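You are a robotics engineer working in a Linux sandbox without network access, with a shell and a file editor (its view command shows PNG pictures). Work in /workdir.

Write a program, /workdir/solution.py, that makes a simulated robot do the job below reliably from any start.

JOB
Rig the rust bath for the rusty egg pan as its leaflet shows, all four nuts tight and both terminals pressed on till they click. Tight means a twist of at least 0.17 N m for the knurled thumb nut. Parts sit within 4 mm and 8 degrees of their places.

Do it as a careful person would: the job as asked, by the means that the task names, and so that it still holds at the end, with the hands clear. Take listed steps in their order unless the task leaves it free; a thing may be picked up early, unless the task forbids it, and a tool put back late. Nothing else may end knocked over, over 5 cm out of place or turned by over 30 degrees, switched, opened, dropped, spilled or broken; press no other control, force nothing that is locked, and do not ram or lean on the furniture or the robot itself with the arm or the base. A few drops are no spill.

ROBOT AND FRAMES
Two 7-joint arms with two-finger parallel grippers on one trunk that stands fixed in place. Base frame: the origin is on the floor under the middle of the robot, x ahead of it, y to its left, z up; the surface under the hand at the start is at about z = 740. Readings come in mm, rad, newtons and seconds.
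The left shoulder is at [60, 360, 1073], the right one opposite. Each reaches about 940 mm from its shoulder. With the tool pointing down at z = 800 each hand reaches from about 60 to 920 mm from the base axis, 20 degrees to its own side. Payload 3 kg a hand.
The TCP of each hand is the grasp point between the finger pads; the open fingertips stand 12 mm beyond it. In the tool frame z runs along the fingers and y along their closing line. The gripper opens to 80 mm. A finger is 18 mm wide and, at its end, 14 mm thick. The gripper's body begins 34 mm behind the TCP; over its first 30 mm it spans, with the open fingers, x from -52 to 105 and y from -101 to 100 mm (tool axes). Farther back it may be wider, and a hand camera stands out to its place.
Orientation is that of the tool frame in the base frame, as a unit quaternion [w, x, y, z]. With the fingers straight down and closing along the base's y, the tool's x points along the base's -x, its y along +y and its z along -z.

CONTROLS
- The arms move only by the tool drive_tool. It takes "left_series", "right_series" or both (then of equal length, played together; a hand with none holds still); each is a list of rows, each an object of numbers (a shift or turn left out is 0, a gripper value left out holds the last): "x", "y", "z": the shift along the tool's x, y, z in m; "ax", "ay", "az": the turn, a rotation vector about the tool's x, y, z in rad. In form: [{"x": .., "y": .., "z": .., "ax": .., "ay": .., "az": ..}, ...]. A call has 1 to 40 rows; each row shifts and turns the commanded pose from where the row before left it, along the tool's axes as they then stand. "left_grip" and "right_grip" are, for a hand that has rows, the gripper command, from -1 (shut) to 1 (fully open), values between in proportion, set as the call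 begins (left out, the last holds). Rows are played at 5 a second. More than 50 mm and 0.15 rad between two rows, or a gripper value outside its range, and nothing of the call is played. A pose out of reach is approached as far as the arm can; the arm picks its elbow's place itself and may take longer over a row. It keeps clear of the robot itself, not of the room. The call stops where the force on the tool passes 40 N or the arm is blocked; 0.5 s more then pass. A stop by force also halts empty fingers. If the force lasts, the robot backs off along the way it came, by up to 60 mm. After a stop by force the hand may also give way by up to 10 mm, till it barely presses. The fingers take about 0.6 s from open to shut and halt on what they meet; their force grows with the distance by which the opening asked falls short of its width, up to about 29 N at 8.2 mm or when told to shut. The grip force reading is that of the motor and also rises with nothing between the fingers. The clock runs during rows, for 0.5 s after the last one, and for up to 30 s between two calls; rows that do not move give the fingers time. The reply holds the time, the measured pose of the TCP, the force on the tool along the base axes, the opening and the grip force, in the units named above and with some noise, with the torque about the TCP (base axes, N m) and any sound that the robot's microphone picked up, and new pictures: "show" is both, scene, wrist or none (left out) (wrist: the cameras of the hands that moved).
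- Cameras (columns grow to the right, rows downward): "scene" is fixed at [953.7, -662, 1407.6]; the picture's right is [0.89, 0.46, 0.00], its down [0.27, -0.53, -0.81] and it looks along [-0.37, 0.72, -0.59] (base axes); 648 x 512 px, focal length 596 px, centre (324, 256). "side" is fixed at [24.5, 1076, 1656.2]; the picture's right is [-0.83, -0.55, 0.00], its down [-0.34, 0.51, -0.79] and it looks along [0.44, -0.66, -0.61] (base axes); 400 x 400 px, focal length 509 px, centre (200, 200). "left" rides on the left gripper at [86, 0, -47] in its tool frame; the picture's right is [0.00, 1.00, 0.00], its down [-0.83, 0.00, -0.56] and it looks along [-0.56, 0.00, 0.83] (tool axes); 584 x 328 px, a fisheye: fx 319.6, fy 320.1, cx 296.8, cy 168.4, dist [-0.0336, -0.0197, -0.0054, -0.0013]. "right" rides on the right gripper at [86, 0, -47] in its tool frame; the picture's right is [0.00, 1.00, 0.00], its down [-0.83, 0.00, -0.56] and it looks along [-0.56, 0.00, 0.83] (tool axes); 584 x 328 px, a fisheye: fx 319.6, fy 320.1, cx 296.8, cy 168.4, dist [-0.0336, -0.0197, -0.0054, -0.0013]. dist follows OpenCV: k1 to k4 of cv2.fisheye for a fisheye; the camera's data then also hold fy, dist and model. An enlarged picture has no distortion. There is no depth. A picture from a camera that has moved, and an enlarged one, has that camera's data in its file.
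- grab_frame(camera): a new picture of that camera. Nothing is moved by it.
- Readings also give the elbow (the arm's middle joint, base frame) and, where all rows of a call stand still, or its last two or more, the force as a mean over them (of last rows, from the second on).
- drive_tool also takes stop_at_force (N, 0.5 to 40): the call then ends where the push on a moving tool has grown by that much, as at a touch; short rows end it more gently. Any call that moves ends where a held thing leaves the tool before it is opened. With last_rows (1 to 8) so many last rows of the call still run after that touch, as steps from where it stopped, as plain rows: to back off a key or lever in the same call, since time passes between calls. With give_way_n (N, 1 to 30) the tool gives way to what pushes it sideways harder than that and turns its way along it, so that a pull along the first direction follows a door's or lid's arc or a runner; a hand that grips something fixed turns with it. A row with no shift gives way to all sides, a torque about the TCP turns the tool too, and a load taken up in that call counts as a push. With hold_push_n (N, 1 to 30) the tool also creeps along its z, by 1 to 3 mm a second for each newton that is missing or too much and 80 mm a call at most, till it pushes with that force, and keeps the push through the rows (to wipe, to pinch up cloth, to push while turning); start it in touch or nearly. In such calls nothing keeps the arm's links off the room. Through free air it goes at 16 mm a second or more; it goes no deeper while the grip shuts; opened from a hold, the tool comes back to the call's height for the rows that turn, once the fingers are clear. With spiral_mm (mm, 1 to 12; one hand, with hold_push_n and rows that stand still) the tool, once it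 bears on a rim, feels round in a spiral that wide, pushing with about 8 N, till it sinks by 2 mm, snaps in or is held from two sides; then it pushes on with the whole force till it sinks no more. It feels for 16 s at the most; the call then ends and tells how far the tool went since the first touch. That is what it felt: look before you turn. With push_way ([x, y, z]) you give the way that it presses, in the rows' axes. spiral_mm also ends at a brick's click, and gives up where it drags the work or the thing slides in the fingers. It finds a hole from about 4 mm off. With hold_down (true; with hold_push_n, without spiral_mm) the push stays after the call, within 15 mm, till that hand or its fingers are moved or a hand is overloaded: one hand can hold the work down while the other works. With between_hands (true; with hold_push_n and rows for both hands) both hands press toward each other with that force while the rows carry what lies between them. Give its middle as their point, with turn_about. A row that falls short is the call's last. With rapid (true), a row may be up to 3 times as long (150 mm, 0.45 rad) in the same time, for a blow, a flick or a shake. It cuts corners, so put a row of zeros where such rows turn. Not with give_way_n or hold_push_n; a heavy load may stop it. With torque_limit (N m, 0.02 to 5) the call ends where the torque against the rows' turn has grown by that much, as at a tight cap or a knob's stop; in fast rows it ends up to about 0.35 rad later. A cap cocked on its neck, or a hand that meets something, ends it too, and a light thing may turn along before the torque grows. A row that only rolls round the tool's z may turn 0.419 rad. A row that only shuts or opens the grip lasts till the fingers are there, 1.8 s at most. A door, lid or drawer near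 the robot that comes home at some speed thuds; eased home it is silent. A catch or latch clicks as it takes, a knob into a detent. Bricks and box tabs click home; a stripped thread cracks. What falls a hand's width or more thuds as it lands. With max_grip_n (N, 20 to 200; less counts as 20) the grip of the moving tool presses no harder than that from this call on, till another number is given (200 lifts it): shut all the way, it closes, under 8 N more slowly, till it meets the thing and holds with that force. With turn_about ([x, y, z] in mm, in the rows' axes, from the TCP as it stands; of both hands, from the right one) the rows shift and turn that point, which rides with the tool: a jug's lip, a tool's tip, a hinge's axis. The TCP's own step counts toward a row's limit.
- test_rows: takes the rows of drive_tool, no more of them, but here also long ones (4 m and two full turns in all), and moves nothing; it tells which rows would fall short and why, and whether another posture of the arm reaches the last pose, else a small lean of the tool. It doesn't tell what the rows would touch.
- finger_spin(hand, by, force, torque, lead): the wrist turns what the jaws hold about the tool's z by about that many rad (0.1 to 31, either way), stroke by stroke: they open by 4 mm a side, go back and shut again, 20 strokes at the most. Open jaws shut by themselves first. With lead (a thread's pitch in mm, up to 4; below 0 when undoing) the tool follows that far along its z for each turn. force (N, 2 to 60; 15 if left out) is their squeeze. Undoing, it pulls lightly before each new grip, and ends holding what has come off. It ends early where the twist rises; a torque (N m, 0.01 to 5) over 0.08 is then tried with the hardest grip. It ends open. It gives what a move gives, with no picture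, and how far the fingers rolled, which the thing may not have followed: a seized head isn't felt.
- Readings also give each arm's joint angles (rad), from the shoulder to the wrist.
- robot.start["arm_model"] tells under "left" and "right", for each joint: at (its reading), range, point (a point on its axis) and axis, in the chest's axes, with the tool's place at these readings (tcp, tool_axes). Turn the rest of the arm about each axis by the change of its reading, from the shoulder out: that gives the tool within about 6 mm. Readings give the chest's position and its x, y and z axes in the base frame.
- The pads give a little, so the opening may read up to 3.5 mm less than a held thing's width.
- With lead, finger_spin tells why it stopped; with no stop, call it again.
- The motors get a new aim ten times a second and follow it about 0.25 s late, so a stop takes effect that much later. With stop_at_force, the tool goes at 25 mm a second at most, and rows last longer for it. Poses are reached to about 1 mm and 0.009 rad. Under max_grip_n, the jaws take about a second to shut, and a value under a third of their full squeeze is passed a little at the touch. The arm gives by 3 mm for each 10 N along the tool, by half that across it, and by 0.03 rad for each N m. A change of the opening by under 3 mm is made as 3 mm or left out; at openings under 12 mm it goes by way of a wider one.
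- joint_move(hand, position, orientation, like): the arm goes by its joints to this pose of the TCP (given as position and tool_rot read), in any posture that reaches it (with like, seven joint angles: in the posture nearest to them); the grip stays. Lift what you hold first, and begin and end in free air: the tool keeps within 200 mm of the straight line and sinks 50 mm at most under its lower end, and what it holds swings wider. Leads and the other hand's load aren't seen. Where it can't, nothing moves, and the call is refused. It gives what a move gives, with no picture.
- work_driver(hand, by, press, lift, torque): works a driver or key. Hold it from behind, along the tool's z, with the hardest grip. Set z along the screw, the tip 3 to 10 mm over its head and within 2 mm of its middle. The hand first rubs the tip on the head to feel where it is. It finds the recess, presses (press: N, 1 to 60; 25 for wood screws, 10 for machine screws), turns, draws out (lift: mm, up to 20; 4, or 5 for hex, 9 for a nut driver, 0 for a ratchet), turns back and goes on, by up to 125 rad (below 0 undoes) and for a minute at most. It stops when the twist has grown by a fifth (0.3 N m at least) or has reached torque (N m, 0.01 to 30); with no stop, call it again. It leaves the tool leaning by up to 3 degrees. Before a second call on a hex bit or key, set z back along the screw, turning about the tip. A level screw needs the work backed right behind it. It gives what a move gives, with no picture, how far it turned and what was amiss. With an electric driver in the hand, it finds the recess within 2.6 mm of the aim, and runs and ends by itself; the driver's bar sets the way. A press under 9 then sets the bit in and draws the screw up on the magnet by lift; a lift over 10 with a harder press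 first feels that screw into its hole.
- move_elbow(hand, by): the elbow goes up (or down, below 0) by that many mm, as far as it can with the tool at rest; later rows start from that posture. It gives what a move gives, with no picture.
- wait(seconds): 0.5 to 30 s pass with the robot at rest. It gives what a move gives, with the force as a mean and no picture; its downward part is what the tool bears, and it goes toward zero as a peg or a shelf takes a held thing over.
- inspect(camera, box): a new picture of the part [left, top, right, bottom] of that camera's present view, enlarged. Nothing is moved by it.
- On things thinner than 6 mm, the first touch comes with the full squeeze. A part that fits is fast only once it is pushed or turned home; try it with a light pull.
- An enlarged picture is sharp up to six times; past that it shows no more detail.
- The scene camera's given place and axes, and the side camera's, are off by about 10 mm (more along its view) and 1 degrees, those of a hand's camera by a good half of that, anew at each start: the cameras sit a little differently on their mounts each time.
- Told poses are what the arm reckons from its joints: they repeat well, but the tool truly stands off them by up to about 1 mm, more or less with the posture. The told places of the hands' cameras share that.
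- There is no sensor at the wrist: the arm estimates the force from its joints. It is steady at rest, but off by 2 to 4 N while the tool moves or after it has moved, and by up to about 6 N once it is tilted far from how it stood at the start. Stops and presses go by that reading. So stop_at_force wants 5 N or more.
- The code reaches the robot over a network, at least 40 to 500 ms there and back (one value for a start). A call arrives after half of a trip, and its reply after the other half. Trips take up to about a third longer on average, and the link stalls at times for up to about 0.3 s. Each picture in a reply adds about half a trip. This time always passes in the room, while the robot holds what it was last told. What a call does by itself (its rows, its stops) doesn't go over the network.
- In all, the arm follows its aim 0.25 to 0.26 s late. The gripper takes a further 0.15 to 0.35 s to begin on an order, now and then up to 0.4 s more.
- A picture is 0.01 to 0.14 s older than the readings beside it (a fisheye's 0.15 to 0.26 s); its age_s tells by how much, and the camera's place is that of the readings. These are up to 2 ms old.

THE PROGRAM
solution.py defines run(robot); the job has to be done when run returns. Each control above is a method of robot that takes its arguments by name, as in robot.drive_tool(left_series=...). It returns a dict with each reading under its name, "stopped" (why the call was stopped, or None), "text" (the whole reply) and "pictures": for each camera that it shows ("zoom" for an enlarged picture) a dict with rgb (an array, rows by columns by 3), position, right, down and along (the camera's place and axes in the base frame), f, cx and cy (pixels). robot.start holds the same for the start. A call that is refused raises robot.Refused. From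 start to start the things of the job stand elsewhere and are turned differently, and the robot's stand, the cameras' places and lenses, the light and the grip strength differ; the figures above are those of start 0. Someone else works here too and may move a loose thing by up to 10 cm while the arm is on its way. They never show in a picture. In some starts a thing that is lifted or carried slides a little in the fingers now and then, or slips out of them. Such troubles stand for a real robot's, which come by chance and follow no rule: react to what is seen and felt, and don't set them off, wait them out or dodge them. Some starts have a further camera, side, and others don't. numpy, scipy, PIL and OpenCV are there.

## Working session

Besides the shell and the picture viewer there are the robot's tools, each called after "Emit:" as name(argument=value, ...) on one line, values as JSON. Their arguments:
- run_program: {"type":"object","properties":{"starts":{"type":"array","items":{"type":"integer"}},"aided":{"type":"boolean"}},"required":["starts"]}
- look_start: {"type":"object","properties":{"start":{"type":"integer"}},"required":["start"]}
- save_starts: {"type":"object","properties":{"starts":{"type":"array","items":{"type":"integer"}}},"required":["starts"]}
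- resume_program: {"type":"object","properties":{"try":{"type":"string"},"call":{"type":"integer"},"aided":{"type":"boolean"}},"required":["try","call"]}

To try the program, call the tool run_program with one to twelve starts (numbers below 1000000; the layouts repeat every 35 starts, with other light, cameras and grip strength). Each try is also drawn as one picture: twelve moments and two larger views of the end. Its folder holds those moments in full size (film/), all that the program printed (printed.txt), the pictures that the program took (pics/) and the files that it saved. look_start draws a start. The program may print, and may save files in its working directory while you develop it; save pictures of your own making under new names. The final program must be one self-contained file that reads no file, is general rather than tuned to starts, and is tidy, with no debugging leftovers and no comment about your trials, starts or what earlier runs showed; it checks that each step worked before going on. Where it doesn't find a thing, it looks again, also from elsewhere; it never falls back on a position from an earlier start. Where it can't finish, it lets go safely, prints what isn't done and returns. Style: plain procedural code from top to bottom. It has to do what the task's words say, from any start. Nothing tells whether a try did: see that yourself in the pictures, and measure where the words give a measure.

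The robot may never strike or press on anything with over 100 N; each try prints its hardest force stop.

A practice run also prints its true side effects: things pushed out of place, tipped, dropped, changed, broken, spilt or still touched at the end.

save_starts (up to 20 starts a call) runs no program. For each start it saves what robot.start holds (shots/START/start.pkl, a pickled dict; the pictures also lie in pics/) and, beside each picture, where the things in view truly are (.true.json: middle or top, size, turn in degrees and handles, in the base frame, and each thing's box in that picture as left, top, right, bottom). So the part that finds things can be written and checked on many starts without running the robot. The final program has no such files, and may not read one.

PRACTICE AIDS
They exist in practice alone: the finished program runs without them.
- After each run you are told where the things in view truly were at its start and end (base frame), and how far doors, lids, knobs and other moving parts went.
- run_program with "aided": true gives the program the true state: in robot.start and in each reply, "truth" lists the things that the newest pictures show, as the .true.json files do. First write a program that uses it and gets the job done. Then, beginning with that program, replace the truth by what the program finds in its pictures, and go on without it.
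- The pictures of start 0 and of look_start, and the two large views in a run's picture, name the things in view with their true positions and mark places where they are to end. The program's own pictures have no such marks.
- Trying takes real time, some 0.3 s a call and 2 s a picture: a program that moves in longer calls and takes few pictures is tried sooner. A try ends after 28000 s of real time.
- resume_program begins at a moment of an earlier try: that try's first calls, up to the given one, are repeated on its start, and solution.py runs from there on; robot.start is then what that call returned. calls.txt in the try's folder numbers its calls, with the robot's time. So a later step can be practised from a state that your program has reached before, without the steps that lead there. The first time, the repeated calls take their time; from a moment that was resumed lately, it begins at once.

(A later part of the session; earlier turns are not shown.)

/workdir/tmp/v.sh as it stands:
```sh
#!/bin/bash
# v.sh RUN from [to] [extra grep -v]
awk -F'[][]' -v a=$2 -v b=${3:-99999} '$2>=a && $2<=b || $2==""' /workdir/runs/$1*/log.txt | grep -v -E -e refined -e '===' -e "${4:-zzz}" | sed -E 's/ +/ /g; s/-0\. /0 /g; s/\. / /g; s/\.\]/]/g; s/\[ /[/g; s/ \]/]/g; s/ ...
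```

Emit:
run_program(starts=[100,103,54,78,79,80,81,83,84,86,87,88])

```text
start 100: the program ran to its end; ended at 2084 s after 739 calls; force stops 0; side effects: none; picture: runs/031_start100/film.png
truly, at the start (base frame, mm): plastic screen middle [708.0, 205.0, 814.0], turned -90.0 degrees; plastic screen middle [763.0, 205.0, 814.0], turned -90.0 degrees; steel anode middle [595.0, 20.0, 825.0], turned -90.0 degrees; steel anode middle [595.0, -35.0, 825.0], turned -90.0 degrees; steel anode middle [595.0, -90.0, 825.0], turned -90.0 degrees; steel anode middle [595.0, -145.0, 825.0], turned -90.0 degrees; rusty egg pan middle [700.0, -20.0, 840.0], turned -90.0 degrees; wooden bridge middle [687.0, 480.0, 772.0], turned -90.0 degrees; short copper link middle [480.0, 480.0, 767.0], turned -90.0 degrees; short copper link middle [528.0, 480.0, 767.0], turned -90.0 degrees; long copper link middle [576.0, 480.0, 767.0], turned -90.0 degrees; copper terminal link middle [624.0, 480.0, 775.0], turned -90.0 degrees; stem thermometer middle [743.0, -85.0, 764.0], turned 35.0 degrees; knurled thumb nut middle [510.0, 50.0, 760.0], turned 74.0 degrees; knurled thumb nut middle [740.0, -17.0, 760.0], turned 86.0 degrees; knurled thumb nut middle [659.0, -81.0, 760.0], turned 159.0 degrees
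truly, at the end (base frame, mm): plastic screen middle [528.0, 206.0, 828.0], turned -90.0 degrees; plastic screen middle [592.0, 206.0, 828.0], turned -90.0 degrees; steel anode middle [618.0, 295.0, 839.0], turned -95.0 degrees; steel anode middle [502.0, 295.0, 839.0], turned -95.0 degrees; steel anode middle [618.0, 115.0, 839.0], turned -95.0 degrees; steel anode middle [502.0, 115.0, 839.0], turned -95.0 degrees; rusty egg pan middle [560.0, 205.0, 854.0], turned -90.0 degrees; wooden bridge middle [561.0, 205.0, 878.0], turned -90.0 degrees; short copper link middle [561.0, 296.0, 899.0], turned 0.0 degrees; short copper link middle [561.0, 115.0, 899.0], turned 1.0 degrees; long copper link middle [619.0, 207.0, 902.0], turned -90.0 degrees; copper terminal link middle [503.0, 206.0, 910.0], turned -90.0 degrees; stem thermometer middle [561.0, 146.0, 856.0], turned 155.0 degrees; knurled thumb nut middle [618.0, 115.0, 912.0], turned 30.0 degrees; knurled thumb nut middle [502.0, 295.0, 912.0], turned 132.0 degrees; knurled thumb nut middle [502.0, 115.0, 912.0], turned -140.0 degrees
The rust bath is rigged.

start 103: the program ran to its end; ended at 1839 s after 731 calls; force stops 0; side effects: none; picture: runs/031_start103/film.png
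truly, at the start (base frame, mm): plastic screen middle [658.0, 205.0, 814.0], turned -90.0 degrees; plastic screen middle [713.0, 205.0, 814.0], turned -90.0 degrees; steel anode middle [545.0, 20.0, 825.0], turned -90.0 degrees; steel anode middle [545.0, -35.0, 825.0], turned -90.0 degrees; steel anode middle [545.0, -90.0, 825.0], turned -90.0 degrees; steel anode middle [545.0, -145.0, 825.0], turned -90.0 degrees; rusty egg pan middle [650.0, -20.0, 840.0], turned -90.0 degrees; wooden bridge middle [637.0, 480.0, 772.0], turned -90.0 degrees; short copper link middle [430.0, 480.0, 767.0], turned -90.0 degrees; short copper link middle [478.0, 480.0, 767.0], turned -90.0 degrees; long copper link middle [526.0, 480.0, 767.0], turned -90.0 degrees; copper terminal link middle [574.0, 480.0, 775.0], turned -90.0 degrees; stem thermometer middle [564.0, -187.0, 764.0], turned 117.0 degrees; knurled thumb nut middle [588.0, 44.0, 760.0], turned -178.0 degrees; knurled thumb nut middle [398.0, 193.0, 760.0], turned -105.0 degrees; knurled thumb nut middle [706.0, -72.0, 760.0], turned -167.0 degrees
truly, at the end (base frame, mm): plastic screen middle [478.0, 206.0, 828.0], turned -90.0 degrees; plastic screen middle [543.0, 206.0, 828.0], turned -90.0 degrees; steel anode middle [568.0, 295.0, 839.0], turned -95.0 degrees; steel anode middle [452.0, 295.0, 839.0], turned -94.0 degrees; steel anode middle [568.0, 115.0, 839.0], turned -95.0 degrees; steel anode middle [452.0, 115.0, 839.0], turned -92.0 degrees; rusty egg pan middle [511.0, 205.0, 854.0], turned -90.0 degrees; wooden bridge middle [511.0, 204.0, 878.0], turned -90.0 degrees; short copper link middle [512.0, 295.0, 899.0], turned -1.0 degrees; short copper link middle [511.0, 115.0, 899.0], turned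 0.0 degrees; long copper link middle [569.0, 206.0, 902.0], turned -90.0 degrees; copper terminal link middle [453.0, 206.0, 910.0], turned -90.0 degrees; stem thermometer middle [511.0, 144.0, 856.0], turned 145.0 degrees; knurled thumb nut middle [452.0, 295.0, 912.0], turned 84.0 degrees; knurled thumb nut middle [568.0, 295.0, 912.0], turned -150.0 degrees; knurled thumb nut middle [568.0, 115.0, 912.0], turned -122.0 degrees
Trying again: the nut 1 is no longer where it was.
Trying again: the right arm does not get to where it is wanted.
The rust bath is rigged.

start 54: the program ran to its end; ended at 746 s after 471 calls; force stops 0; side effects: none; picture: runs/031_start54/film.png
truly, at the start (base frame, mm): plastic screen middle [508.0, 55.0, 814.0], turned -90.0 degrees; plastic screen middle [563.0, 55.0, 814.0], turned -90.0 degrees; steel anode middle [395.0, -130.0, 825.0], turned -90.0 degrees; steel anode middle [395.0, -185.0, 825.0], turned -90.0 degrees; steel anode middle [395.0, -240.0, 825.0], turned -90.0 degrees; steel anode middle [395.0, -295.0, 825.0], turned -90.0 degrees; rusty egg pan middle [500.0, -170.0, 840.0], turned -90.0 degrees; wooden bridge middle [487.0, 330.0, 772.0], turned -90.0 degrees; short copper link middle [280.0, 330.0, 767.0], turned -90.0 degrees; short copper link middle [328.0, 330.0, 767.0], turned -90.0 degrees; long copper link middle [376.0, 330.0, 767.0], turned -90.0 degrees; copper terminal link middle [424.0, 330.0, 775.0], turned -90.0 degrees; stem thermometer middle [444.0, -128.0, 764.0], turned 1.0 degrees; knurled thumb nut middle [437.0, -267.0, 760.0], turned -115.0 degrees; knurled thumb nut middle [585.0, -98.0, 760.0], turned -92.0 degrees; knurled thumb nut middle [362.0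, -312.0, 760.0], turned -85.0 degrees
truly, at the end (base frame, mm): plastic screen middle [327.0, 56.0, 828.0], turned -90.0 degrees; plastic screen middle [392.0, 55.0, 828.0], turned -90.0 degrees; steel anode middle [418.0, 145.0, 839.0], turned -90.0 degrees; steel anode middle [302.0, 145.0, 839.0], turned -90.0 degrees; steel anode middle [418.0, -35.0, 839.0], turned -90.0 degrees; steel anode middle [302.0, -35.0, 839.0], turned -90.0 degrees; rusty egg pan middle [360.0, 55.0, 854.0], turned -90.0 degrees; wooden bridge middle [361.0, 54.0, 878.0], turned -90.0 degrees; short copper link middle [360.0, 144.0, 899.0], turned 0.0 degrees; short copper link middle [327.0, 332.0, 767.0], turned -90.0 degrees; long copper link middle [376.0, 330.0, 767.0], turned -90.0 degrees; copper terminal link middle [424.0, 330.0, 775.0], turned -90.0 degrees; stem thermometer middle [362.0, -5.0, 856.0], turned -75.0 degrees; knurled thumb nut middle [437.0, -267.0, 760.0], turned -115.0 degrees; knurled thumb nut middle [585.0, -98.0, 760.0], turned -92.0 degrees; knurled thumb nut middle [362.0, -312.0, 760.0], turned -85.0 degrees
Trying again: the left arm does not get to where it is wanted.
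Trying again: the left arm does not get to where it is wanted.
Trying again: the left arm does not get to where it is wanted.
Trying again: the left arm does not get to where it is wanted.
Stopping: the short link 2 could not be fitted.
Not done: short link 2, long link, terminal link, nut 1, nut 2, nut 3, nut 4, black cap, red cap

start 78: the program ran to its end; ended at 1703 s after 724 calls; force stops 0; side effects: none; picture: runs/031_start78/film.png
truly, at the start (base frame, mm): plastic screen middle [658.0, 5.0, 814.0], turned -90.0 degrees; plastic screen middle [713.0, 5.0, 814.0], turned -90.0 degrees; steel anode middle [545.0, -180.0, 825.0], turned -90.0 degrees; steel anode middle [545.0, -235.0, 825.0], turned -90.0 degrees; steel anode middle [545.0, -290.0, 825.0], turned -90.0 degrees; steel anode middle [545.0, -345.0, 825.0], turned -90.0 degrees; rusty egg pan middle [650.0, -220.0, 840.0], turned -90.0 degrees; wooden bridge middle [637.0, 280.0, 772.0], turned -90.0 degrees; short copper link middle [430.0, 280.0, 767.0], turned -90.0 degrees; short copper link middle [478.0, 280.0, 767.0], turned -90.0 degrees; long copper link middle [526.0, 280.0, 767.0], turned -90.0 degrees; copper terminal link middle [574.0, 280.0, 775.0], turned -90.0 degrees; stem thermometer middle [449.0, -241.0, 764.0], turned -128.0 degrees; knurled thumb nut middle [513.0, -327.0, 760.0], turned -93.0 degrees; knurled thumb nut middle [736.0, -179.0, 760.0], turned 56.0 degrees; knurled thumb nut middle [476.0, -372.0, 760.0], turned 95.0 degrees
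truly, at the end (base frame, mm): plastic screen middle [477.0, 5.0, 828.0], turned -90.0 degrees; plastic screen middle [542.0, 4.0, 828.0], turned -90.0 degrees; steel anode middle [568.0, 95.0, 839.0], turned -95.0 degrees; steel anode middle [452.0, 95.0, 839.0], turned -95.0 degrees; steel anode middle [568.0, -85.0, 839.0], turned -95.0 degrees; steel anode middle [452.0, -85.0, 839.0], turned -94.0 degrees; rusty egg pan middle [511.0, 5.0, 854.0], turned -90.0 degrees; wooden bridge middle [510.0, 5.0, 878.0], turned -90.0 degrees; short copper link middle [510.0, 95.0, 899.0], turned 0.0 degrees; short copper link middle [510.0, -86.0, 899.0], turned 0.0 degrees; long copper link middle [570.0, 6.0, 902.0], turned -90.0 degrees; copper terminal link middle [453.0, 6.0, 910.0], turned -90.0 degrees; stem thermometer middle [510.0, -54.0, 856.0], turned 174.0 degrees; knurled thumb nut middle [452.0, 95.0, 912.0], turned -82.0 degrees; knurled thumb nut middle [568.0, 95.0, 912.0], turned 96.0 degrees; knurled thumb nut middle [568.0, -85.0, 912.0], turned 84.0 degrees
Trying again: the nut 3 is no longer where it was.
The rust bath is rigged.

start 79: the program ran to its end; ended at 1709 s after 587 calls; force stops 0; side effects: none; picture: runs/031_start79/film.png
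truly, at the start (base frame, mm): plastic screen middle [608.0, 105.0, 814.0], turned -90.0 degrees; plastic screen middle [663.0, 105.0, 814.0], turned -90.0 degrees; steel anode middle [495.0, -80.0, 825.0], turned -90.0 degrees; steel anode middle [495.0, -135.0, 825.0], turned -90.0 degrees; steel anode middle [495.0, -190.0, 825.0], turned -90.0 degrees; steel anode middle [495.0, -245.0, 825.0], turned -90.0 degrees; rusty egg pan middle [600.0, -120.0, 840.0], turned -90.0 degrees; wooden bridge middle [587.0, 380.0, 772.0], turned -90.0 degrees; short copper link middle [380.0, 380.0, 767.0], turned -90.0 degrees; short copper link middle [428.0, 380.0, 767.0], turned -90.0 degrees; long copper link middle [476.0, 380.0, 767.0], turned -90.0 degrees; copper terminal link middle [524.0, 380.0, 775.0], turned -90.0 degrees; stem thermometer middle [631.0, -37.0, 764.0], turned 134.0 degrees; knurled thumb nut middle [413.0, -67.0, 760.0], turned 38.0 degrees; knurled thumb nut middle [375.0, -300.0, 760.0], turned -177.0 degrees; knurled thumb nut middle [408.0, -149.0, 760.0], turned -9.0 degrees
truly, at the end (base frame, mm): plastic screen middle [428.0, 105.0, 828.0], turned -90.0 degrees; plastic screen middle [492.0, 104.0, 828.0], turned -90.0 degrees; steel anode middle [518.0, 195.0, 839.0], turned -95.0 degrees; steel anode middle [402.0, 195.0, 839.0], turned -95.0 degrees; steel anode middle [518.0, 15.0, 839.0], turned -95.0 degrees; steel anode middle [402.0, 15.0, 839.0], turned -95.0 degrees; rusty egg pan middle [461.0, 105.0, 854.0], turned -90.0 degrees; wooden bridge middle [461.0, 106.0, 878.0], turned -90.0 degrees; short copper link middle [461.0, 195.0, 899.0], turned 0.0 degrees; short copper link middle [461.0, 15.0, 899.0], turned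 0.0 degrees; long copper link middle [519.0, 106.0, 902.0], turned -90.0 degrees; copper terminal link middle [403.0, 105.0, 910.0], turned -90.0 degrees; stem thermometer middle [461.0, 47.0, 856.0], turned 0.0 degrees; knurled thumb nut middle [518.0, 195.0, 912.0], turned -55.0 degrees; knurled thumb nut middle [402.0, 15.0, 912.0], turned 160.0 degrees; knurled thumb nut middle [518.0, 15.0, 912.0], turned -29.0 degrees
The rust bath is rigged.

start 80: the program ran to its end; ended at 1867 s after 705 calls; force stops 0; side effects: none; picture: runs/031_start80/film.png
truly, at the start (base frame, mm): plastic screen middle [708.0, 55.0, 814.0], turned -90.0 degrees; plastic screen middle [763.0, 55.0, 814.0], turned -90.0 degrees; steel anode middle [595.0, -130.0, 825.0], turned -90.0 degrees; steel anode middle [595.0, -185.0, 825.0], turned -90.0 degrees; steel anode middle [595.0, -240.0, 825.0], turned -90.0 degrees; steel anode middle [595.0, -295.0, 825.0], turned -90.0 degrees; rusty egg pan middle [700.0, -170.0, 840.0], turned -90.0 degrees; wooden bridge middle [687.0, 330.0, 772.0], turned -90.0 degrees; short copper link middle [480.0, 330.0, 767.0], turned -90.0 degrees; short copper link middle [528.0, 330.0, 767.0], turned -90.0 degrees; long copper link middle [576.0, 330.0, 767.0], turned -90.0 degrees; copper terminal link middle [624.0, 330.0, 775.0], turned -90.0 degrees; stem thermometer middle [602.0, -330.0, 764.0], turned 98.0 degrees; knurled thumb nut middle [645.0, -150.0, 760.0], turned -79.0 degrees; knurled thumb nut middle [431.0, -228.0, 752.0], turned -93.0 degrees; knurled thumb nut middle [655.0, -269.0, 760.0], turned 167.0 degrees
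truly, at the end (base frame, mm): plastic screen middle [527.0, 54.0, 828.0], turned -90.0 degrees; plastic screen middle [592.0, 55.0, 828.0], turned -90.0 degrees; steel anode middle [618.0, 145.0, 839.0], turned -95.0 degrees; steel anode middle [502.0, 145.0, 839.0], turned -95.0 degrees; steel anode middle [618.0, -35.0, 839.0], turned -95.0 degrees; steel anode middle [502.0, -35.0, 839.0], turned -94.0 degrees; rusty egg pan middle [561.0, 55.0, 854.0], turned -90.0 degrees; wooden bridge middle [560.0, 55.0, 878.0], turned -90.0 degrees; short copper link middle [561.0, 145.0, 899.0], turned -1.0 degrees; short copper link middle [559.0, -35.0, 899.0], turned 0.0 degrees; long copper link middle [618.0, 56.0, 902.0], turned -91.0 degrees; copper terminal link middle [503.0, 56.0, 910.0], turned -90.0 degrees; stem thermometer middle [561.0, -4.0, 856.0], turned -55.0 degrees; knurled thumb nut middle [502.0, 145.0, 912.0], turned -15.0 degrees; knurled thumb nut middle [618.0, 145.0, 912.0], turned 163.0 degrees; knurled thumb nut middle [618.0, -35.0, 912.0], turned 24.0 degrees
Trying again: the right arm does not get to where it is wanted.
Trying again: the right arm does not get to where it is wanted.
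The rust bath is rigged.

start 81: the program ran to its end; ended at 1766 s after 679 calls; force stops 0; side effects: none; picture: runs/031_start81/film.png
truly, at the start (base frame, mm): plastic screen middle [708.0, 55.0, 814.0], turned -90.0 degrees; plastic screen middle [763.0, 55.0, 814.0], turned -90.0 degrees; steel anode middle [595.0, -130.0, 825.0], turned -90.0 degrees; steel anode middle [595.0, -185.0, 825.0], turned -90.0 degrees; steel anode middle [595.0, -240.0, 825.0], turned -90.0 degrees; steel anode middle [595.0, -295.0, 825.0], turned -90.0 degrees; rusty egg pan middle [700.0, -170.0, 840.0], turned -90.0 degrees; wooden bridge middle [687.0, 330.0, 772.0], turned -90.0 degrees; short copper link middle [480.0, 330.0, 767.0], turned -90.0 degrees; short copper link middle [528.0, 330.0, 767.0], turned -90.0 degrees; long copper link middle [576.0, 330.0, 767.0], turned -90.0 degrees; copper terminal link middle [624.0, 330.0, 775.0], turned -90.0 degrees; stem thermometer middle [677.0, -84.0, 764.0], turned -23.0 degrees; knurled thumb nut middle [621.0, -342.0, 760.0], turned -100.0 degrees; knurled thumb nut middle [647.0, -161.0, 760.0], turned -109.0 degrees; knurled thumb nut middle [761.0, -248.0, 760.0], turned 1.0 degrees
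truly, at the end (base frame, mm): plastic screen middle [528.0, 56.0, 828.0], turned -90.0 degrees; plastic screen middle [593.0, 54.0, 828.0], turned -90.0 degrees; steel anode middle [618.0, 145.0, 839.0], turned -95.0 degrees; steel anode middle [502.0, 145.0, 839.0], turned -94.0 degrees; steel anode middle [618.0, -35.0, 839.0], turned -94.0 degrees; steel anode middle [502.0, -35.0, 839.0], turned -94.0 degrees; rusty egg pan middle [561.0, 55.0, 854.0], turned -90.0 degrees; wooden bridge middle [561.0, 54.0, 878.0], turned -90.0 degrees; short copper link middle [560.0, 145.0, 899.0], turned 0.0 degrees; short copper link middle [561.0, -35.0, 899.0], turned 0.0 degrees; long copper link middle [618.0, 55.0, 902.0], turned -91.0 degrees; copper terminal link middle [503.0, 54.0, 910.0], turned -90.0 degrees; stem thermometer middle [561.0, -5.0, 856.0], turned 175.0 degrees; knurled thumb nut middle [502.0, 145.0, 912.0], turned -136.0 degrees; knurled thumb nut middle [502.0, -35.0, 912.0], turned -67.0 degrees; knurled thumb nut middle [618.0, 145.0, 912.0], turned 51.0 degrees
The rust bath is rigged.

start 83: the program ran to its end; ended at 1852 s after 642 calls; force stops 0; side effects: none; picture: runs/031_start83/film.png
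truly, at the start (base frame, mm): plastic screen middle [662.0, 5.0, 814.0], turned -90.0 degrees; plastic screen middle [717.0, 5.0, 814.0], turned -90.0 degrees; steel anode middle [545.0, -180.0, 825.0], turned -90.0 degrees; steel anode middle [545.0, -235.0, 825.0], turned -90.0 degrees; steel anode middle [545.0, -290.0, 825.0], turned -90.0 degrees; steel anode middle [545.0, -345.0, 825.0], turned -90.0 degrees; rusty egg pan middle [650.0, -220.0, 840.0], turned -90.0 degrees; wooden bridge middle [637.0, 280.0, 772.0], turned -90.0 degrees; short copper link middle [430.0, 280.0, 767.0], turned -90.0 degrees; short copper link middle [478.0, 280.0, 767.0], turned -90.0 degrees; long copper link middle [526.0, 280.0, 767.0], turned -90.0 degrees; copper terminal link middle [574.0, 280.0, 775.0], turned -90.0 degrees; stem thermometer middle [617.0, -290.0, 764.0], turned -5.0 degrees; knurled thumb nut middle [609.0, -150.0, 760.0], turned -65.0 degrees; knurled thumb nut middle [615.0, -373.0, 760.0], turned -96.0 degrees; knurled thumb nut middle [478.0, -290.0, 760.0], turned -111.0 degrees
truly, at the end (base frame, mm): plastic screen middle [477.0, 5.0, 828.0], turned -90.0 degrees; plastic screen middle [543.0, 5.0, 828.0], turned -90.0 degrees; steel anode middle [568.0, 95.0, 839.0], turned -95.0 degrees; steel anode middle [452.0, 95.0, 839.0], turned -94.0 degrees; steel anode middle [568.0, -85.0, 839.0], turned -95.0 degrees; steel anode middle [452.0, -85.0, 839.0], turned -94.0 degrees; rusty egg pan middle [511.0, 5.0, 854.0], turned -90.0 degrees; wooden bridge middle [511.0, 5.0, 878.0], turned -90.0 degrees; short copper link middle [511.0, 95.0, 899.0], turned 0.0 degrees; short copper link middle [510.0, -84.0, 899.0], turned 0.0 degrees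; long copper link middle [569.0, 7.0, 902.0], turned -90.0 degrees; copper terminal link middle [453.0, 6.0, 910.0], turned -90.0 degrees; stem thermometer middle [512.0, -54.0, 856.0], turned -85.0 degrees; knurled thumb nut middle [452.0, -85.0, 912.0], turned 173.0 degrees; knurled thumb nut middle [568.0, 95.0, 912.0], turned 121.0 degrees; knurled thumb nut middle [568.0, -85.0, 912.0], turned -136.0 degrees
Trying again: the pan slipped out of the fingers.
The rust bath is rigged.

start 84: the program ran to its end; ended at 1806 s after 634 calls; force stops 0; side effects: none; picture: runs/031_start84/film.png
truly, at the start (base frame, mm): plastic screen middle [608.0, 55.0, 814.0], turned -90.0 degrees; plastic screen middle [663.0, 55.0, 814.0], turned -90.0 degrees; steel anode middle [495.0, -130.0, 825.0], turned -90.0 degrees; steel anode middle [495.0, -185.0, 825.0], turned -90.0 degrees; steel anode middle [495.0, -240.0, 825.0], turned -90.0 degrees; steel anode middle [495.0, -295.0, 825.0], turned -90.0 degrees; rusty egg pan middle [600.0, -170.0, 840.0], turned -90.0 degrees; wooden bridge middle [587.0, 330.0, 772.0], turned -90.0 degrees; short copper link middle [380.0, 330.0, 767.0], turned -90.0 degrees; short copper link middle [428.0, 330.0, 767.0], turned -90.0 degrees; long copper link middle [476.0, 330.0, 767.0], turned -90.0 degrees; copper terminal link middle [524.0, 330.0, 775.0], turned -90.0 degrees; stem thermometer middle [647.0, -172.0, 764.0], turned 175.0 degrees; knurled thumb nut middle [537.0, -120.0, 760.0], turned 75.0 degrees; knurled thumb nut middle [388.0, -147.0, 760.0], turned -109.0 degrees; knurled thumb nut middle [557.0, -284.0, 760.0], turned 75.0 degrees
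truly, at the end (base frame, mm): plastic screen middle [428.0, 55.0, 828.0], turned -90.0 degrees; plastic screen middle [492.0, 55.0, 828.0], turned -90.0 degrees; steel anode middle [518.0, 145.0, 839.0], turned -95.0 degrees; steel anode middle [402.0, 145.0, 839.0], turned -95.0 degrees; steel anode middle [518.0, -35.0, 839.0], turned -95.0 degrees; steel anode middle [402.0, -35.0, 839.0], turned -94.0 degrees; rusty egg pan middle [461.0, 55.0, 854.0], turned -90.0 degrees; wooden bridge middle [461.0, 55.0, 878.0], turned -90.0 degrees; short copper link middle [461.0, 145.0, 899.0], turned 0.0 degrees; short copper link middle [460.0, -35.0, 899.0], turned 0.0 degrees; long copper link middle [519.0, 57.0, 902.0], turned -90.0 degrees; copper terminal link middle [403.0, 56.0, 910.0], turned -90.0 degrees; stem thermometer middle [461.0, -5.0, 856.0], turned -146.0 degrees; knurled thumb nut middle [402.0, -35.0, 912.0], turned -49.0 degrees; knurled thumb nut middle [518.0, -35.0, 912.0], turned -139.0 degrees; knurled thumb nut middle [402.0, 145.0, 912.0], turned 9.0 degrees
Trying again: the pan slipped out of the fingers.
Trying again: the nut 2 slipped out of the fingers.
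The rust bath is rigged.

start 86: the program ran to its end; ended at 1562 s after 604 calls; force stops 0; side effects: none; picture: runs/031_start86/film.png
truly, at the start (base frame, mm): plastic screen middle [658.0, 105.0, 814.0], turned -90.0 degrees; plastic screen middle [713.0, 105.0, 814.0], turned -90.0 degrees; steel anode middle [545.0, -80.0, 825.0], turned -90.0 degrees; steel anode middle [545.0, -135.0, 825.0], turned -90.0 degrees; steel anode middle [545.0, -190.0, 825.0], turned -90.0 degrees; steel anode middle [545.0, -245.0, 825.0], turned -90.0 degrees; rusty egg pan middle [650.0, -120.0, 840.0], turned -90.0 degrees; wooden bridge middle [637.0, 380.0, 772.0], turned -90.0 degrees; short copper link middle [430.0, 380.0, 767.0], turned -90.0 degrees; short copper link middle [478.0, 380.0, 767.0], turned -90.0 degrees; long copper link middle [526.0, 380.0, 767.0], turned -90.0 degrees; copper terminal link middle [574.0, 380.0, 775.0], turned -90.0 degrees; stem thermometer middle [418.0, -245.0, 764.0], turned 169.0 degrees; knurled thumb nut middle [384.0, -12.0, 751.0], turned 0.0 degrees; knurled thumb nut middle [422.0, -311.0, 760.0], turned -114.0 degrees; knurled thumb nut middle [574.0, -288.0, 760.0], turned 87.0 degrees
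truly, at the end (base frame, mm): plastic screen middle [478.0, 105.0, 828.0], turned -90.0 degrees; plastic screen middle [543.0, 105.0, 828.0], turned -90.0 degrees; steel anode middle [568.0, 195.0, 839.0], turned -95.0 degrees; steel anode middle [452.0, 195.0, 839.0], turned -94.0 degrees; steel anode middle [568.0, 15.0, 839.0], turned -95.0 degrees; steel anode middle [452.0, 15.0, 839.0], turned -94.0 degrees; rusty egg pan middle [511.0, 105.0, 854.0], turned -90.0 degrees; wooden bridge middle [510.0, 105.0, 878.0], turned -90.0 degrees; short copper link middle [511.0, 195.0, 899.0], turned 0.0 degrees; short copper link middle [511.0, 16.0, 899.0], turned 0.0 degrees; long copper link middle [569.0, 106.0, 902.0], turned -90.0 degrees; copper terminal link middle [453.0, 106.0, 910.0], turned -90.0 degrees; stem thermometer middle [511.0, 46.0, 856.0], turned -174.0 degrees; knurled thumb nut middle [452.0, 15.0, 912.0], turned 34.0 degrees; knurled thumb nut middle [568.0, 15.0, 912.0], turned 178.0 degrees; knurled thumb nut middle [452.0, 195.0, 912.0], turned 42.0 degrees
The rust bath is rigged.

start 87: the program ran to its end; ended at 1615 s after 631 calls; force stops 0; side effects: none; picture: runs/031_start87/film.png
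truly, at the start (base frame, mm): plastic screen middle [708.0, 55.0, 814.0], turned -90.0 degrees; plastic screen middle [763.0, 55.0, 814.0], turned -90.0 degrees; steel anode middle [595.0, -130.0, 825.0], turned -90.0 degrees; steel anode middle [595.0, -185.0, 825.0], turned -90.0 degrees; steel anode middle [595.0, -240.0, 825.0], turned -90.0 degrees; steel anode middle [595.0, -295.0, 825.0], turned -90.0 degrees; rusty egg pan middle [700.0, -170.0, 840.0], turned -90.0 degrees; wooden bridge middle [687.0, 330.0, 772.0], turned -90.0 degrees; short copper link middle [480.0, 330.0, 767.0], turned -90.0 degrees; short copper link middle [528.0, 330.0, 767.0], turned -90.0 degrees; long copper link middle [576.0, 330.0, 767.0], turned -90.0 degrees; copper terminal link middle [624.0, 330.0, 775.0], turned -90.0 degrees; stem thermometer middle [523.0, -270.0, 764.0], turned 75.0 degrees; knurled thumb nut middle [661.0, -160.0, 760.0], turned 156.0 degrees; knurled thumb nut middle [535.0, -166.0, 760.0], turned -105.0 degrees; knurled thumb nut middle [430.0, -65.0, 752.0], turned -9.0 degrees
truly, at the end (base frame, mm): plastic screen middle [527.0, 56.0, 828.0], turned -90.0 degrees; plastic screen middle [593.0, 55.0, 828.0], turned -90.0 degrees; steel anode middle [618.0, 145.0, 839.0], turned -95.0 degrees; steel anode middle [502.0, 145.0, 839.0], turned -95.0 degrees; steel anode middle [618.0, -35.0, 839.0], turned -95.0 degrees; steel anode middle [502.0, -35.0, 839.0], turned -95.0 degrees; rusty egg pan middle [561.0, 55.0, 854.0], turned -90.0 degrees; wooden bridge middle [561.0, 54.0, 878.0], turned -90.0 degrees; short copper link middle [561.0, 145.0, 899.0], turned 0.0 degrees; short copper link middle [561.0, -35.0, 899.0], turned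 0.0 degrees; long copper link middle [618.0, 56.0, 902.0], turned -90.0 degrees; copper terminal link middle [503.0, 56.0, 910.0], turned -90.0 degrees; stem thermometer middle [562.0, -5.0, 856.0], turned 55.0 degrees; knurled thumb nut middle [618.0, 145.0, 912.0], turned -140.0 degrees; knurled thumb nut middle [502.0, 145.0, 912.0], turned -83.0 degrees; knurled thumb nut middle [618.0, -35.0, 912.0], turned -120.0 degrees
The rust bath is rigged.

start 88: the program ran to its end; ended at 1870 s after 712 calls; force stops 0; side effects: none; picture: runs/031_start88/film.png
truly, at the start (base frame, mm): plastic screen middle [608.0, 55.0, 814.0], turned -90.0 degrees; plastic screen middle [663.0, 55.0, 814.0], turned -90.0 degrees; steel anode middle [495.0, -130.0, 825.0], turned -90.0 degrees; steel anode middle [495.0, -185.0, 825.0], turned -90.0 degrees; steel anode middle [495.0, -240.0, 825.0], turned -90.0 degrees; steel anode middle [495.0, -295.0, 825.0], turned -90.0 degrees; rusty egg pan middle [600.0, -170.0, 840.0], turned -90.0 degrees; wooden bridge middle [587.0, 330.0, 772.0], turned -90.0 degrees; short copper link middle [380.0, 330.0, 767.0], turned -90.0 degrees; short copper link middle [428.0, 330.0, 767.0], turned -90.0 degrees; long copper link middle [476.0, 330.0, 767.0], turned -90.0 degrees; copper terminal link middle [524.0, 330.0, 775.0], turned -90.0 degrees; stem thermometer middle [683.0, -293.0, 764.0], turned -14.0 degrees; knurled thumb nut middle [543.0, -184.0, 760.0], turned 101.0 degrees; knurled thumb nut middle [447.0, -295.0, 760.0], turned -65.0 degrees; knurled thumb nut middle [557.0, -379.0, 752.0], turned 4.0 degrees
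truly, at the end (base frame, mm): plastic screen middle [427.0, 55.0, 828.0], turned -90.0 degrees; plastic screen middle [493.0, 55.0, 828.0], turned -90.0 degrees; steel anode middle [518.0, 145.0, 839.0], turned -94.0 degrees; steel anode middle [402.0, 145.0, 839.0], turned -95.0 degrees; steel anode middle [518.0, -35.0, 839.0], turned -95.0 degrees; steel anode middle [403.0, -34.0, 839.0], turned -92.0 degrees; rusty egg pan middle [461.0, 55.0, 854.0], turned -90.0 degrees; wooden bridge middle [461.0, 55.0, 878.0], turned -90.0 degrees; short copper link middle [461.0, 146.0, 899.0], turned -1.0 degrees; short copper link middle [461.0, -36.0, 899.0], turned 0.0 degrees; long copper link middle [518.0, 57.0, 902.0], turned -91.0 degrees; copper terminal link middle [402.0, 55.0, 910.0], turned -89.0 degrees; stem thermometer middle [461.0, -4.0, 856.0], turned -155.0 degrees; knurled thumb nut middle [518.0, 145.0, 912.0], turned 132.0 degrees; knurled thumb nut middle [402.0, 145.0, 912.0], turned -51.0 degrees; knurled thumb nut middle [403.0, -34.0, 912.0], turned -62.0 degrees
Trying again: the thermometer is no longer where it was.
The rust bath is rigged.
```

```bash
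cd /workdir; n=$(grep -m1 "advance short link 1" runs/031_start54/log.txt | sed -E 's/\[([0-9]+)\].*/\1/'); W=210 tmp/v.sh 031_start54 $n 999 "File|raise|return|\^|_adv0|_in0|Traceback"
```

```text
[299] fasten: thermometer q=0.73 [1.1 -60 64] [0.4 0.7 50] d=[0.3 -1.1 0] [0.7 0.4 0] [0.2 -0.2 0.2] [0 0 0]
[299] --- advance short link 1 t 473.6
[312] search: short link 1 cover=0.78 q=0.90 heart=[-80.4 275.7 14.8] axis=[0 0 1] from=[-80 275 16]
[325] PLAN short link 1 right size 16 [127 275 14] pick [-80.4 275.7 16.6] [-122.1 122.1 11] lean 10 10 1.8s
[328] grasp: short link 1 q=0.78 [-80.3 275 13.3] [0.1 0.2 0] d=[0.1 -0.6 0] [0 0 -0]
[334] regauge: short link 1 q=0.97 [127.2 275.5 21.9] [0.2 -0.1 0] d=[-0.9 0.2 0.3] [0 -0.1 0]
[337] let go short link 1 [127.1 274.8 13.2] [0.2 -0.1 0.1] lean 10 w 15.3 F [1.1, -1.3, 1.6]
[339] --- advance short link 1 t 526.6
[346] check_rack short link 1 True left [127.7 274.5 13.9] [0 0 0.1]
[349] grasp: short link 1 q=0.88 [127.3 274.7 13.8] [0 0 -0.1] d=[-0.3 0.2 0] [0 0 -0.2]
[358] gauge: short link 1 q=0.68 [0.1 90.2 183.2] [0 0.3 90] d=[0.1 0.1 -0.2] [0 0.3 0] [0.4 0.1 -0.2] [0 0 -0] [0.2 -0.5 -0.7] [0 0 0]
[361] > stopped in row 5 (left hand): touch
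[363] gauge: short link 1 q=0.82 [0.4 89.2 146] [0.2 -0.3 90.1] d=[-0.1 -0.1 0.3] [0 0 -0] [0.3 0.1 0.3] [0 0 -0] [0 -0.3 -0.1] [0 0 0]
[363] let go short link 1 [0.1 89.1 145.6] [0.2 -0.3 90.1] lean 15 w 15.3 F [0.1, -0.4, 0.2]
[367] fasten: short link 1 q=0.82 [0.3 89.3 145.6] [-0.2 0.2 90.2] d=[-0.7 -0.3 -0.4] [0 0.3 0.2] [0.2 0.1 -0.2] [0 0 0] [0 -0.3 -0.1] [0 0 0]
[367] --- advance short link 2 t 570.6
[370] check_rack short link 2 True left [-32.6 275.9 13.9] [0 0 0.1]
[374] grasp: short link 2 q=0.82 [-33 275.5 13.9] [0 0 -0] d=[-0.4 -0.4 0] [0 0 -0.1]
[379] > left hand out of reach, approached as far as the arm can: row 19 (row 19: the arm would meet the robot's body; short by 17.0 mm and 0.07 rad)
[380] TROUBLE the left arm does not get to where it is wanted
[385] regauge: short link 2 q=0.75 [-32.6 274.8 22] [-0.9 -0.2 -0.1] d=[-0.3 0 0.5] [0 -0.8 0.1]
[388] > stopped in row 4 (left hand): touch
[388] let go short link 2 [-32.7 275.5 13.3] [-0.1 -0.2 -0.1] lean 14 w 15.3 F [0.3, -0.1, 0.6]
[390] --- advance short link 2 t 608.2
[394] check_rack short link 2 True left [-33.2 276.6 13.9] [0 0 0.2]
[399] grasp: short link 2 q=0.77 [-33.5 276.8 13.8] [0 0 0] d=[-0.2 0.1 0] [0 0 -0.2]
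[404] > left hand out of reach, approached as far as the arm can: row 19 (row 19: the arm would meet the robot's body; short by 9.0 mm and 0.035 rad)
[405] TROUBLE the left arm does not get to where it is wanted
[411] regauge: short link 2 q=0.77 [-33.6 275.2 22] [-0.4 0.1 -0.1] d=[-1.2 -0.1 0.8] [0 -0.6 0.1]
[414] let go short link 2 [-33.6 276.4 13.4] [-0.1 0.1 0] lean 15 w 15.3 F [-0.1, -1.0, 1.4]
[416] --- advance short link 2 t 651.2
[420] check_rack short link 2 True left [-33.9 277.6 13.9] [0 0 0.2]
[425] grasp: short link 2 q=0.81 [-34 277.2 13.9] [0 0 0] d=[-0.1 -0.4 0] [0 0 -0.2]
[430] > left hand out of reach, approached as far as the arm can: row 19 (row 19: the arm would meet the robot's body; short by 14.0 mm and 0.052 rad)
[431] TROUBLE the left arm does not get to where it is wanted
[436] regauge: short link 2 q=0.87 [-33.9 276.8 20.9] [0.1 -0.1 0.2] d=[-0.2 -0.1 0.9] [0 0 0]
[439] let go short link 2 [-34 277.1 13] [0.1 0 0.1] lean 15 w 15.3 F [0.2, 0.5, 0.1]
[441] --- advance short link 2 t 692.8
[446] check_rack short link 2 True left [-34.1 278.2 13.9] [0 0 0.4]
[451] grasp: short link 2 q=0.75 [-33.8 277.4 13.9] [0 0 0.3] d=[0.3 -0.8 0] [0 0 -0.2]
[456] > left hand out of reach, approached as far as the arm can: row 19 (row 19: the arm would meet the robot's body; short by 9.0 mm and 0.035 rad)
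[457] TROUBLE the left arm does not get to where it is wanted
[462] regauge: short link 2 q=0.84 [-33.7 277.3 21.3] [0.2 0 0.2] d=[0 0 0.7] [0 0 -0]
[465] > stopped in row 5 (left hand): touch
[465] let go short link 2 [-33.7 277.4 13.2] [0.2 0 0.2] lean 15 w 15.3 F [0.8, 0.2, 1.3]
<run_path>.Trouble: the short link 2 could not be fitted

[471] end; cpu 98.8 t 746.0
```

```bash
cd /workdir && for r in 103 80 78 88 83 84; do echo "== $r"; W=260 tmp/v.sh 031_start$r 0 9999 | grep -E -B4 -A5 "TROUBLE" | grep -v -E "sightings" | cut -c1-170 | head -32; done
```

```text
== 103
[398] --- advance nut 1 t 624.6
[406] search: nut 1 cover=0.93 q=0.87 heart=[78.4 -161.2 11.2] axis=[0 0 1] from=[77 -161 9]
[408] PLAN nut 1 right size 25.6 [141 -335 72] pick [81.8 -162 20.6] [-173.6 21.5 30.6] lean 20 20 1.3s
[412] grasp: nut 1 q=0.11 [78.4 -161.3 1.7] [0 0 165.9] d=[-0.1 -0.1 0] [0 0 -0]
[412] TROUBLE the nut 1 is no longer where it was
[414] --- advance nut 1 t 658.6
[422] search: nut 1 cover=0.00 q=0.02 heart=[78.4 -161.1 11.7] axis=[0.33 0.19 0.92] from=[78 -161 11]
--
[628] search: black cap cover=0.85 q=0.82 heart=[115.6 -380.2 8.3] axis=[0.63 -0.78 0] from=[115 -381 14]
[630] PLAN black cap right size 26.2 [141 -335 72] pick [119.2 -384.6 16.9] [-65.6 -137.2 -18] lean 30 60 0.6s
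[633] grasp: black cap q=0.84 [108.2 -371.5 8.3] [40.2 83.3 -39.8] d=[-0.4 -0.1 0] [0 0 -0]
[637] regauge: black cap q=0.83 [108.2 -371.3 54.4] [40.2 83.4 -39.6] d=[0.3 0 -0.1] [0 0 -0]
[639] TROUBLE the right arm does not get to where it is wanted
[643] regauge: black cap q=0.83 [107.4 -371.3 16.3] [40.1 83.6 -39.8] d=[0.2 0 -0.1] [0 0 0]
[646] > stopped in row 5 (right hand): touch
[646] let go black cap [108 -371.8 8.8] [40.1 83.6 -39.8] lean 30 w 26.0 F [3.2, 0.1, 1.7]
[648] --- advance black cap t 1697.1
[656] search: black cap cover=0.83 q=0.81 heart=[115.9 -380.5 9.2] axis=[0.63 -0.77 0] from=[115 -381 9]
== 80
[581] search: black cap cover=0.42 q=0.89 heart=[35 -267.5 38.6] axis=[0.5 -0.86 0] from=[35 -267 38]
[583] PLAN black cap right size 26.2 [141 -334 72] pick [37.8 -272.5 47.2] [-139.4 80.3 37.4] lean 30 60 0.9s
[586] grasp: black cap q=0.94 [28.8 -258.1 38.5] [90.7 -52.4 90.7] d=[-0.5 -0.3 0] [0 0 -0.1]
[590] regauge: black cap q=0.68 [28.3 -257.8 83.4] [91 -52.5 90.6] d=[-0.1 0.1 0.3] [0 -0.2 0]
[591] TROUBLE the right arm does not get to where it is wanted
[595] regauge: black cap q=0.67 [28.7 -258.3 46.4] [90.8 -52.6 90.6] d=[-0.3 0 0.1] [0 -0.1 0]
[598] let go black cap [29 -258.5 38.6] [90.6 -52.5 90.8] lean 30 w 26.1 F [1.1, 0.5, 3.9]
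[600] --- advance black cap t 1676.0
[606] search: black cap cover=0.47 q=0.89 heart=[35.4 -268.2 38.4] axis=[0.5 -0.87 0] from=[35 -268 39]
[608] PLAN black cap right size 26.2 [141 -334 72] pick [38.2 -273.2 47] [-139.2 80.4 37.2] lean 30 60 0.9s
[611] grasp: black cap q=0.94 [29.1 -258.2 38.4] [90.6 -52.6 90.8] d=[-0.6 0.2 0] [0 0 -0.1]
[615] regauge: black cap q=0.68 [28.9 -258 83.2] [90.4 -52.7 90.5] d=[-0.3 0.1 0.2] [0 0 0]
[616] TROUBLE the right arm does not get to where it is wanted
[620] regauge: black cap q=0.67 [28.7 -258.1 45.8] [90.7 -52.8 90.7] d=[-0.1 -0.1 0.2] [0 -0.1 0]
[620] SLID black cap [-0.5 -0.1 0.1] [0 -6.1 0]
[623] > stopped in row 5 (right hand): touch
[623] let go black cap [29.1 -258.4 40.2] [90.7 -52.5 90.9] lean 24 w 26.1 F [1.1, -0.3, 0.2]
[625] --- advance black cap t 1721.2
== 78
[463] --- advance nut 3 t 985.1
[470] search: nut 3 cover=0.92 q=0.90 heart=[-44.3 -336.1 10.1] axis=[0 0 1] from=[-44 -337 5]
[472] PLAN nut 3 right size 25.5 seat pick [-44.3 -336.1 16.1] [-121.3 133 0] lean 0 0 0.3s
[475] grasp: nut 3 q=0.02 [-44.4 -336 0.6] [0 0 84.7] d=[0 0 0] [0 0 0]
[475] TROUBLE the nut 3 is no longer where it was
[477] --- advance nut 3 t 1003.5
[483] search: nut 3 cover=0.00 q=0.04 heart=[-46.6 -337.4 13] axis=[0.87 -0.5 0] from=[-44 -336 10]
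== 88
[241] search: thermometer cover=0.54 q=0.68 heart=[215.1 -381.3 11.5] axis=[-0.24 -0.97 0] from=[215 -384 11]
[243] PLAN thermometer right size 24 [140 -335 4] pick [213.4 -380.6 22.1] [-99.2 123.1 6.2] lean 22 70 0.9s
[247] grasp: thermometer q=0.11 [233.7 -309.2 11.5] [52.8 -81.6 66.2] d=[0.4 -0.1 0] [0 0 -0.1]
[247] TROUBLE the thermometer is no longer where it was
[249] --- advance thermometer t 427.6
[256] search: thermometer cover=0.05 q=0.11 heart=[211.6 -376.2 13.4] axis=[0.25 -0.97 0] from=[215 -381 11]
== 83
[18] --- advance pan t 40.3
[23] check_rack pan True right [137.8 -225 3] [0.2 0.3 0.1]
[25] grasp: pan q=0.70 [137.8 -225.4 3] [0.2 0.2 0.2] d=[0.1 -0.4 0] [-0.1 0 0.2]
[28] > stopped in row 4 (right hand): the held thing left the tool; the commanded pose is now the measured one
[28] TROUBLE the pan slipped out of the fingers
[30] --- advance pan t 63.6
[33] check_rack pan True right [138.1 -223.9 3] [2.2 0.2 -0.3]
[35] grasp: pan q=0.71 [138.2 -223.5 3] [2.3 0.1 0] d=[0.1 0.4 0] [0.2 0 0.4]
[41] gauge: pan q=0.46 [-1.9 0.7 85.7] [0.3 1.2 0.2] d=[-1.2 -0.2 4.9] [0 1.2 0] [0.2 0.3 0.3] [0 0 -0] [0.3 0.4 -0.4] [0 0 0]
[41] SLID pan [0.9 -0.3 5.4] [-0.1 0.3 0]
== 84
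[18] --- advance pan t 41.0
[23] check_rack pan True right [138.4 -225.1 3] [0.1 0.4 0.1]
[25] grasp: pan q=0.72 [138.5 -225.4 3] [0.1 0.4 0.1] d=[0.1 -0.3 0] [0 0 0]
[28] > stopped in row 4 (right hand): the held thing left the tool; the commanded pose is now the measured one
[28] TROUBLE the pan slipped out of the fingers
[30] --- advance pan t 64.3
[33] check_rack pan True right [138.5 -225.5 3] [0 0.3 0]
[35] grasp: pan q=0.70 [138.3 -225.6 3] [0 0.4 -0.1] d=[-0.2 -0.1 0] [0 0.1 -0.1]
[41] gauge: pan q=0.66 [0.8 0.9 90] [0.2 -0.3 0.1] d=[-0.1 0.1 0.4] [-0.2 -0.1 -0.1] [0.1 0 0.1] [0 0 0] [0.1 -0.2 0.6] [0 0 0.1]
[46] gauge: pan q=0.69 [-1.9 -0.1 16.6] [0 0.7 0.1] d=[-0.4 0 0.1] [0.1 0.7 0] [-0.1 0 -0.1] [0 0 -0] [0 -0.2 0.7] [0 0 0]
--
[433] PLAN nut 2 right size 25.5 seat pick [96.7 -339.2 16.1] [-179.6 -11.7 0] lean 0 0 0.3s
[436] grasp: nut 2 q=0.00 [96.7 -339.2 0.6] [0 0 -172.5] d=[0 0 0] [0 0 -0]
[440] regauge: nut 2 q=0.84 [96.6 -338.9 46.1] [-0.3 -0.1 -172.8] d=[-0.1 -0.1 -0.2] [0 0 0]
[441] > heard: thud | stopped in row 6 (right hand): the held thing left the tool; the commanded pose is now the measured one
[441] TROUBLE the nut 2 slipped out of the fingers
[443] --- advance nut 2 t 981.6
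[449] search: nut 2 cover=0.91 q=0.92 heart=[92.7 -344.7 10.7] axis=[0 0 1] from=[97 -339 10]
[451] PLAN nut 2 right size 25.5 seat pick [92.7 -344.7 16.7] [-179.5 -13.5 0] lean 0 0 0.3s
[454] grasp: nut 2 q=0.00 [92.7 -344.7 1.2] [0 0 -171.4] d=[0 0 0] [0 0 -0]
[458] regauge: nut 2 q=0.87 [92.6 -344.4 45.9] [-0.2 -0.1 -171.6] d=[0.3 0 0.4] [0 0.1 0]
```

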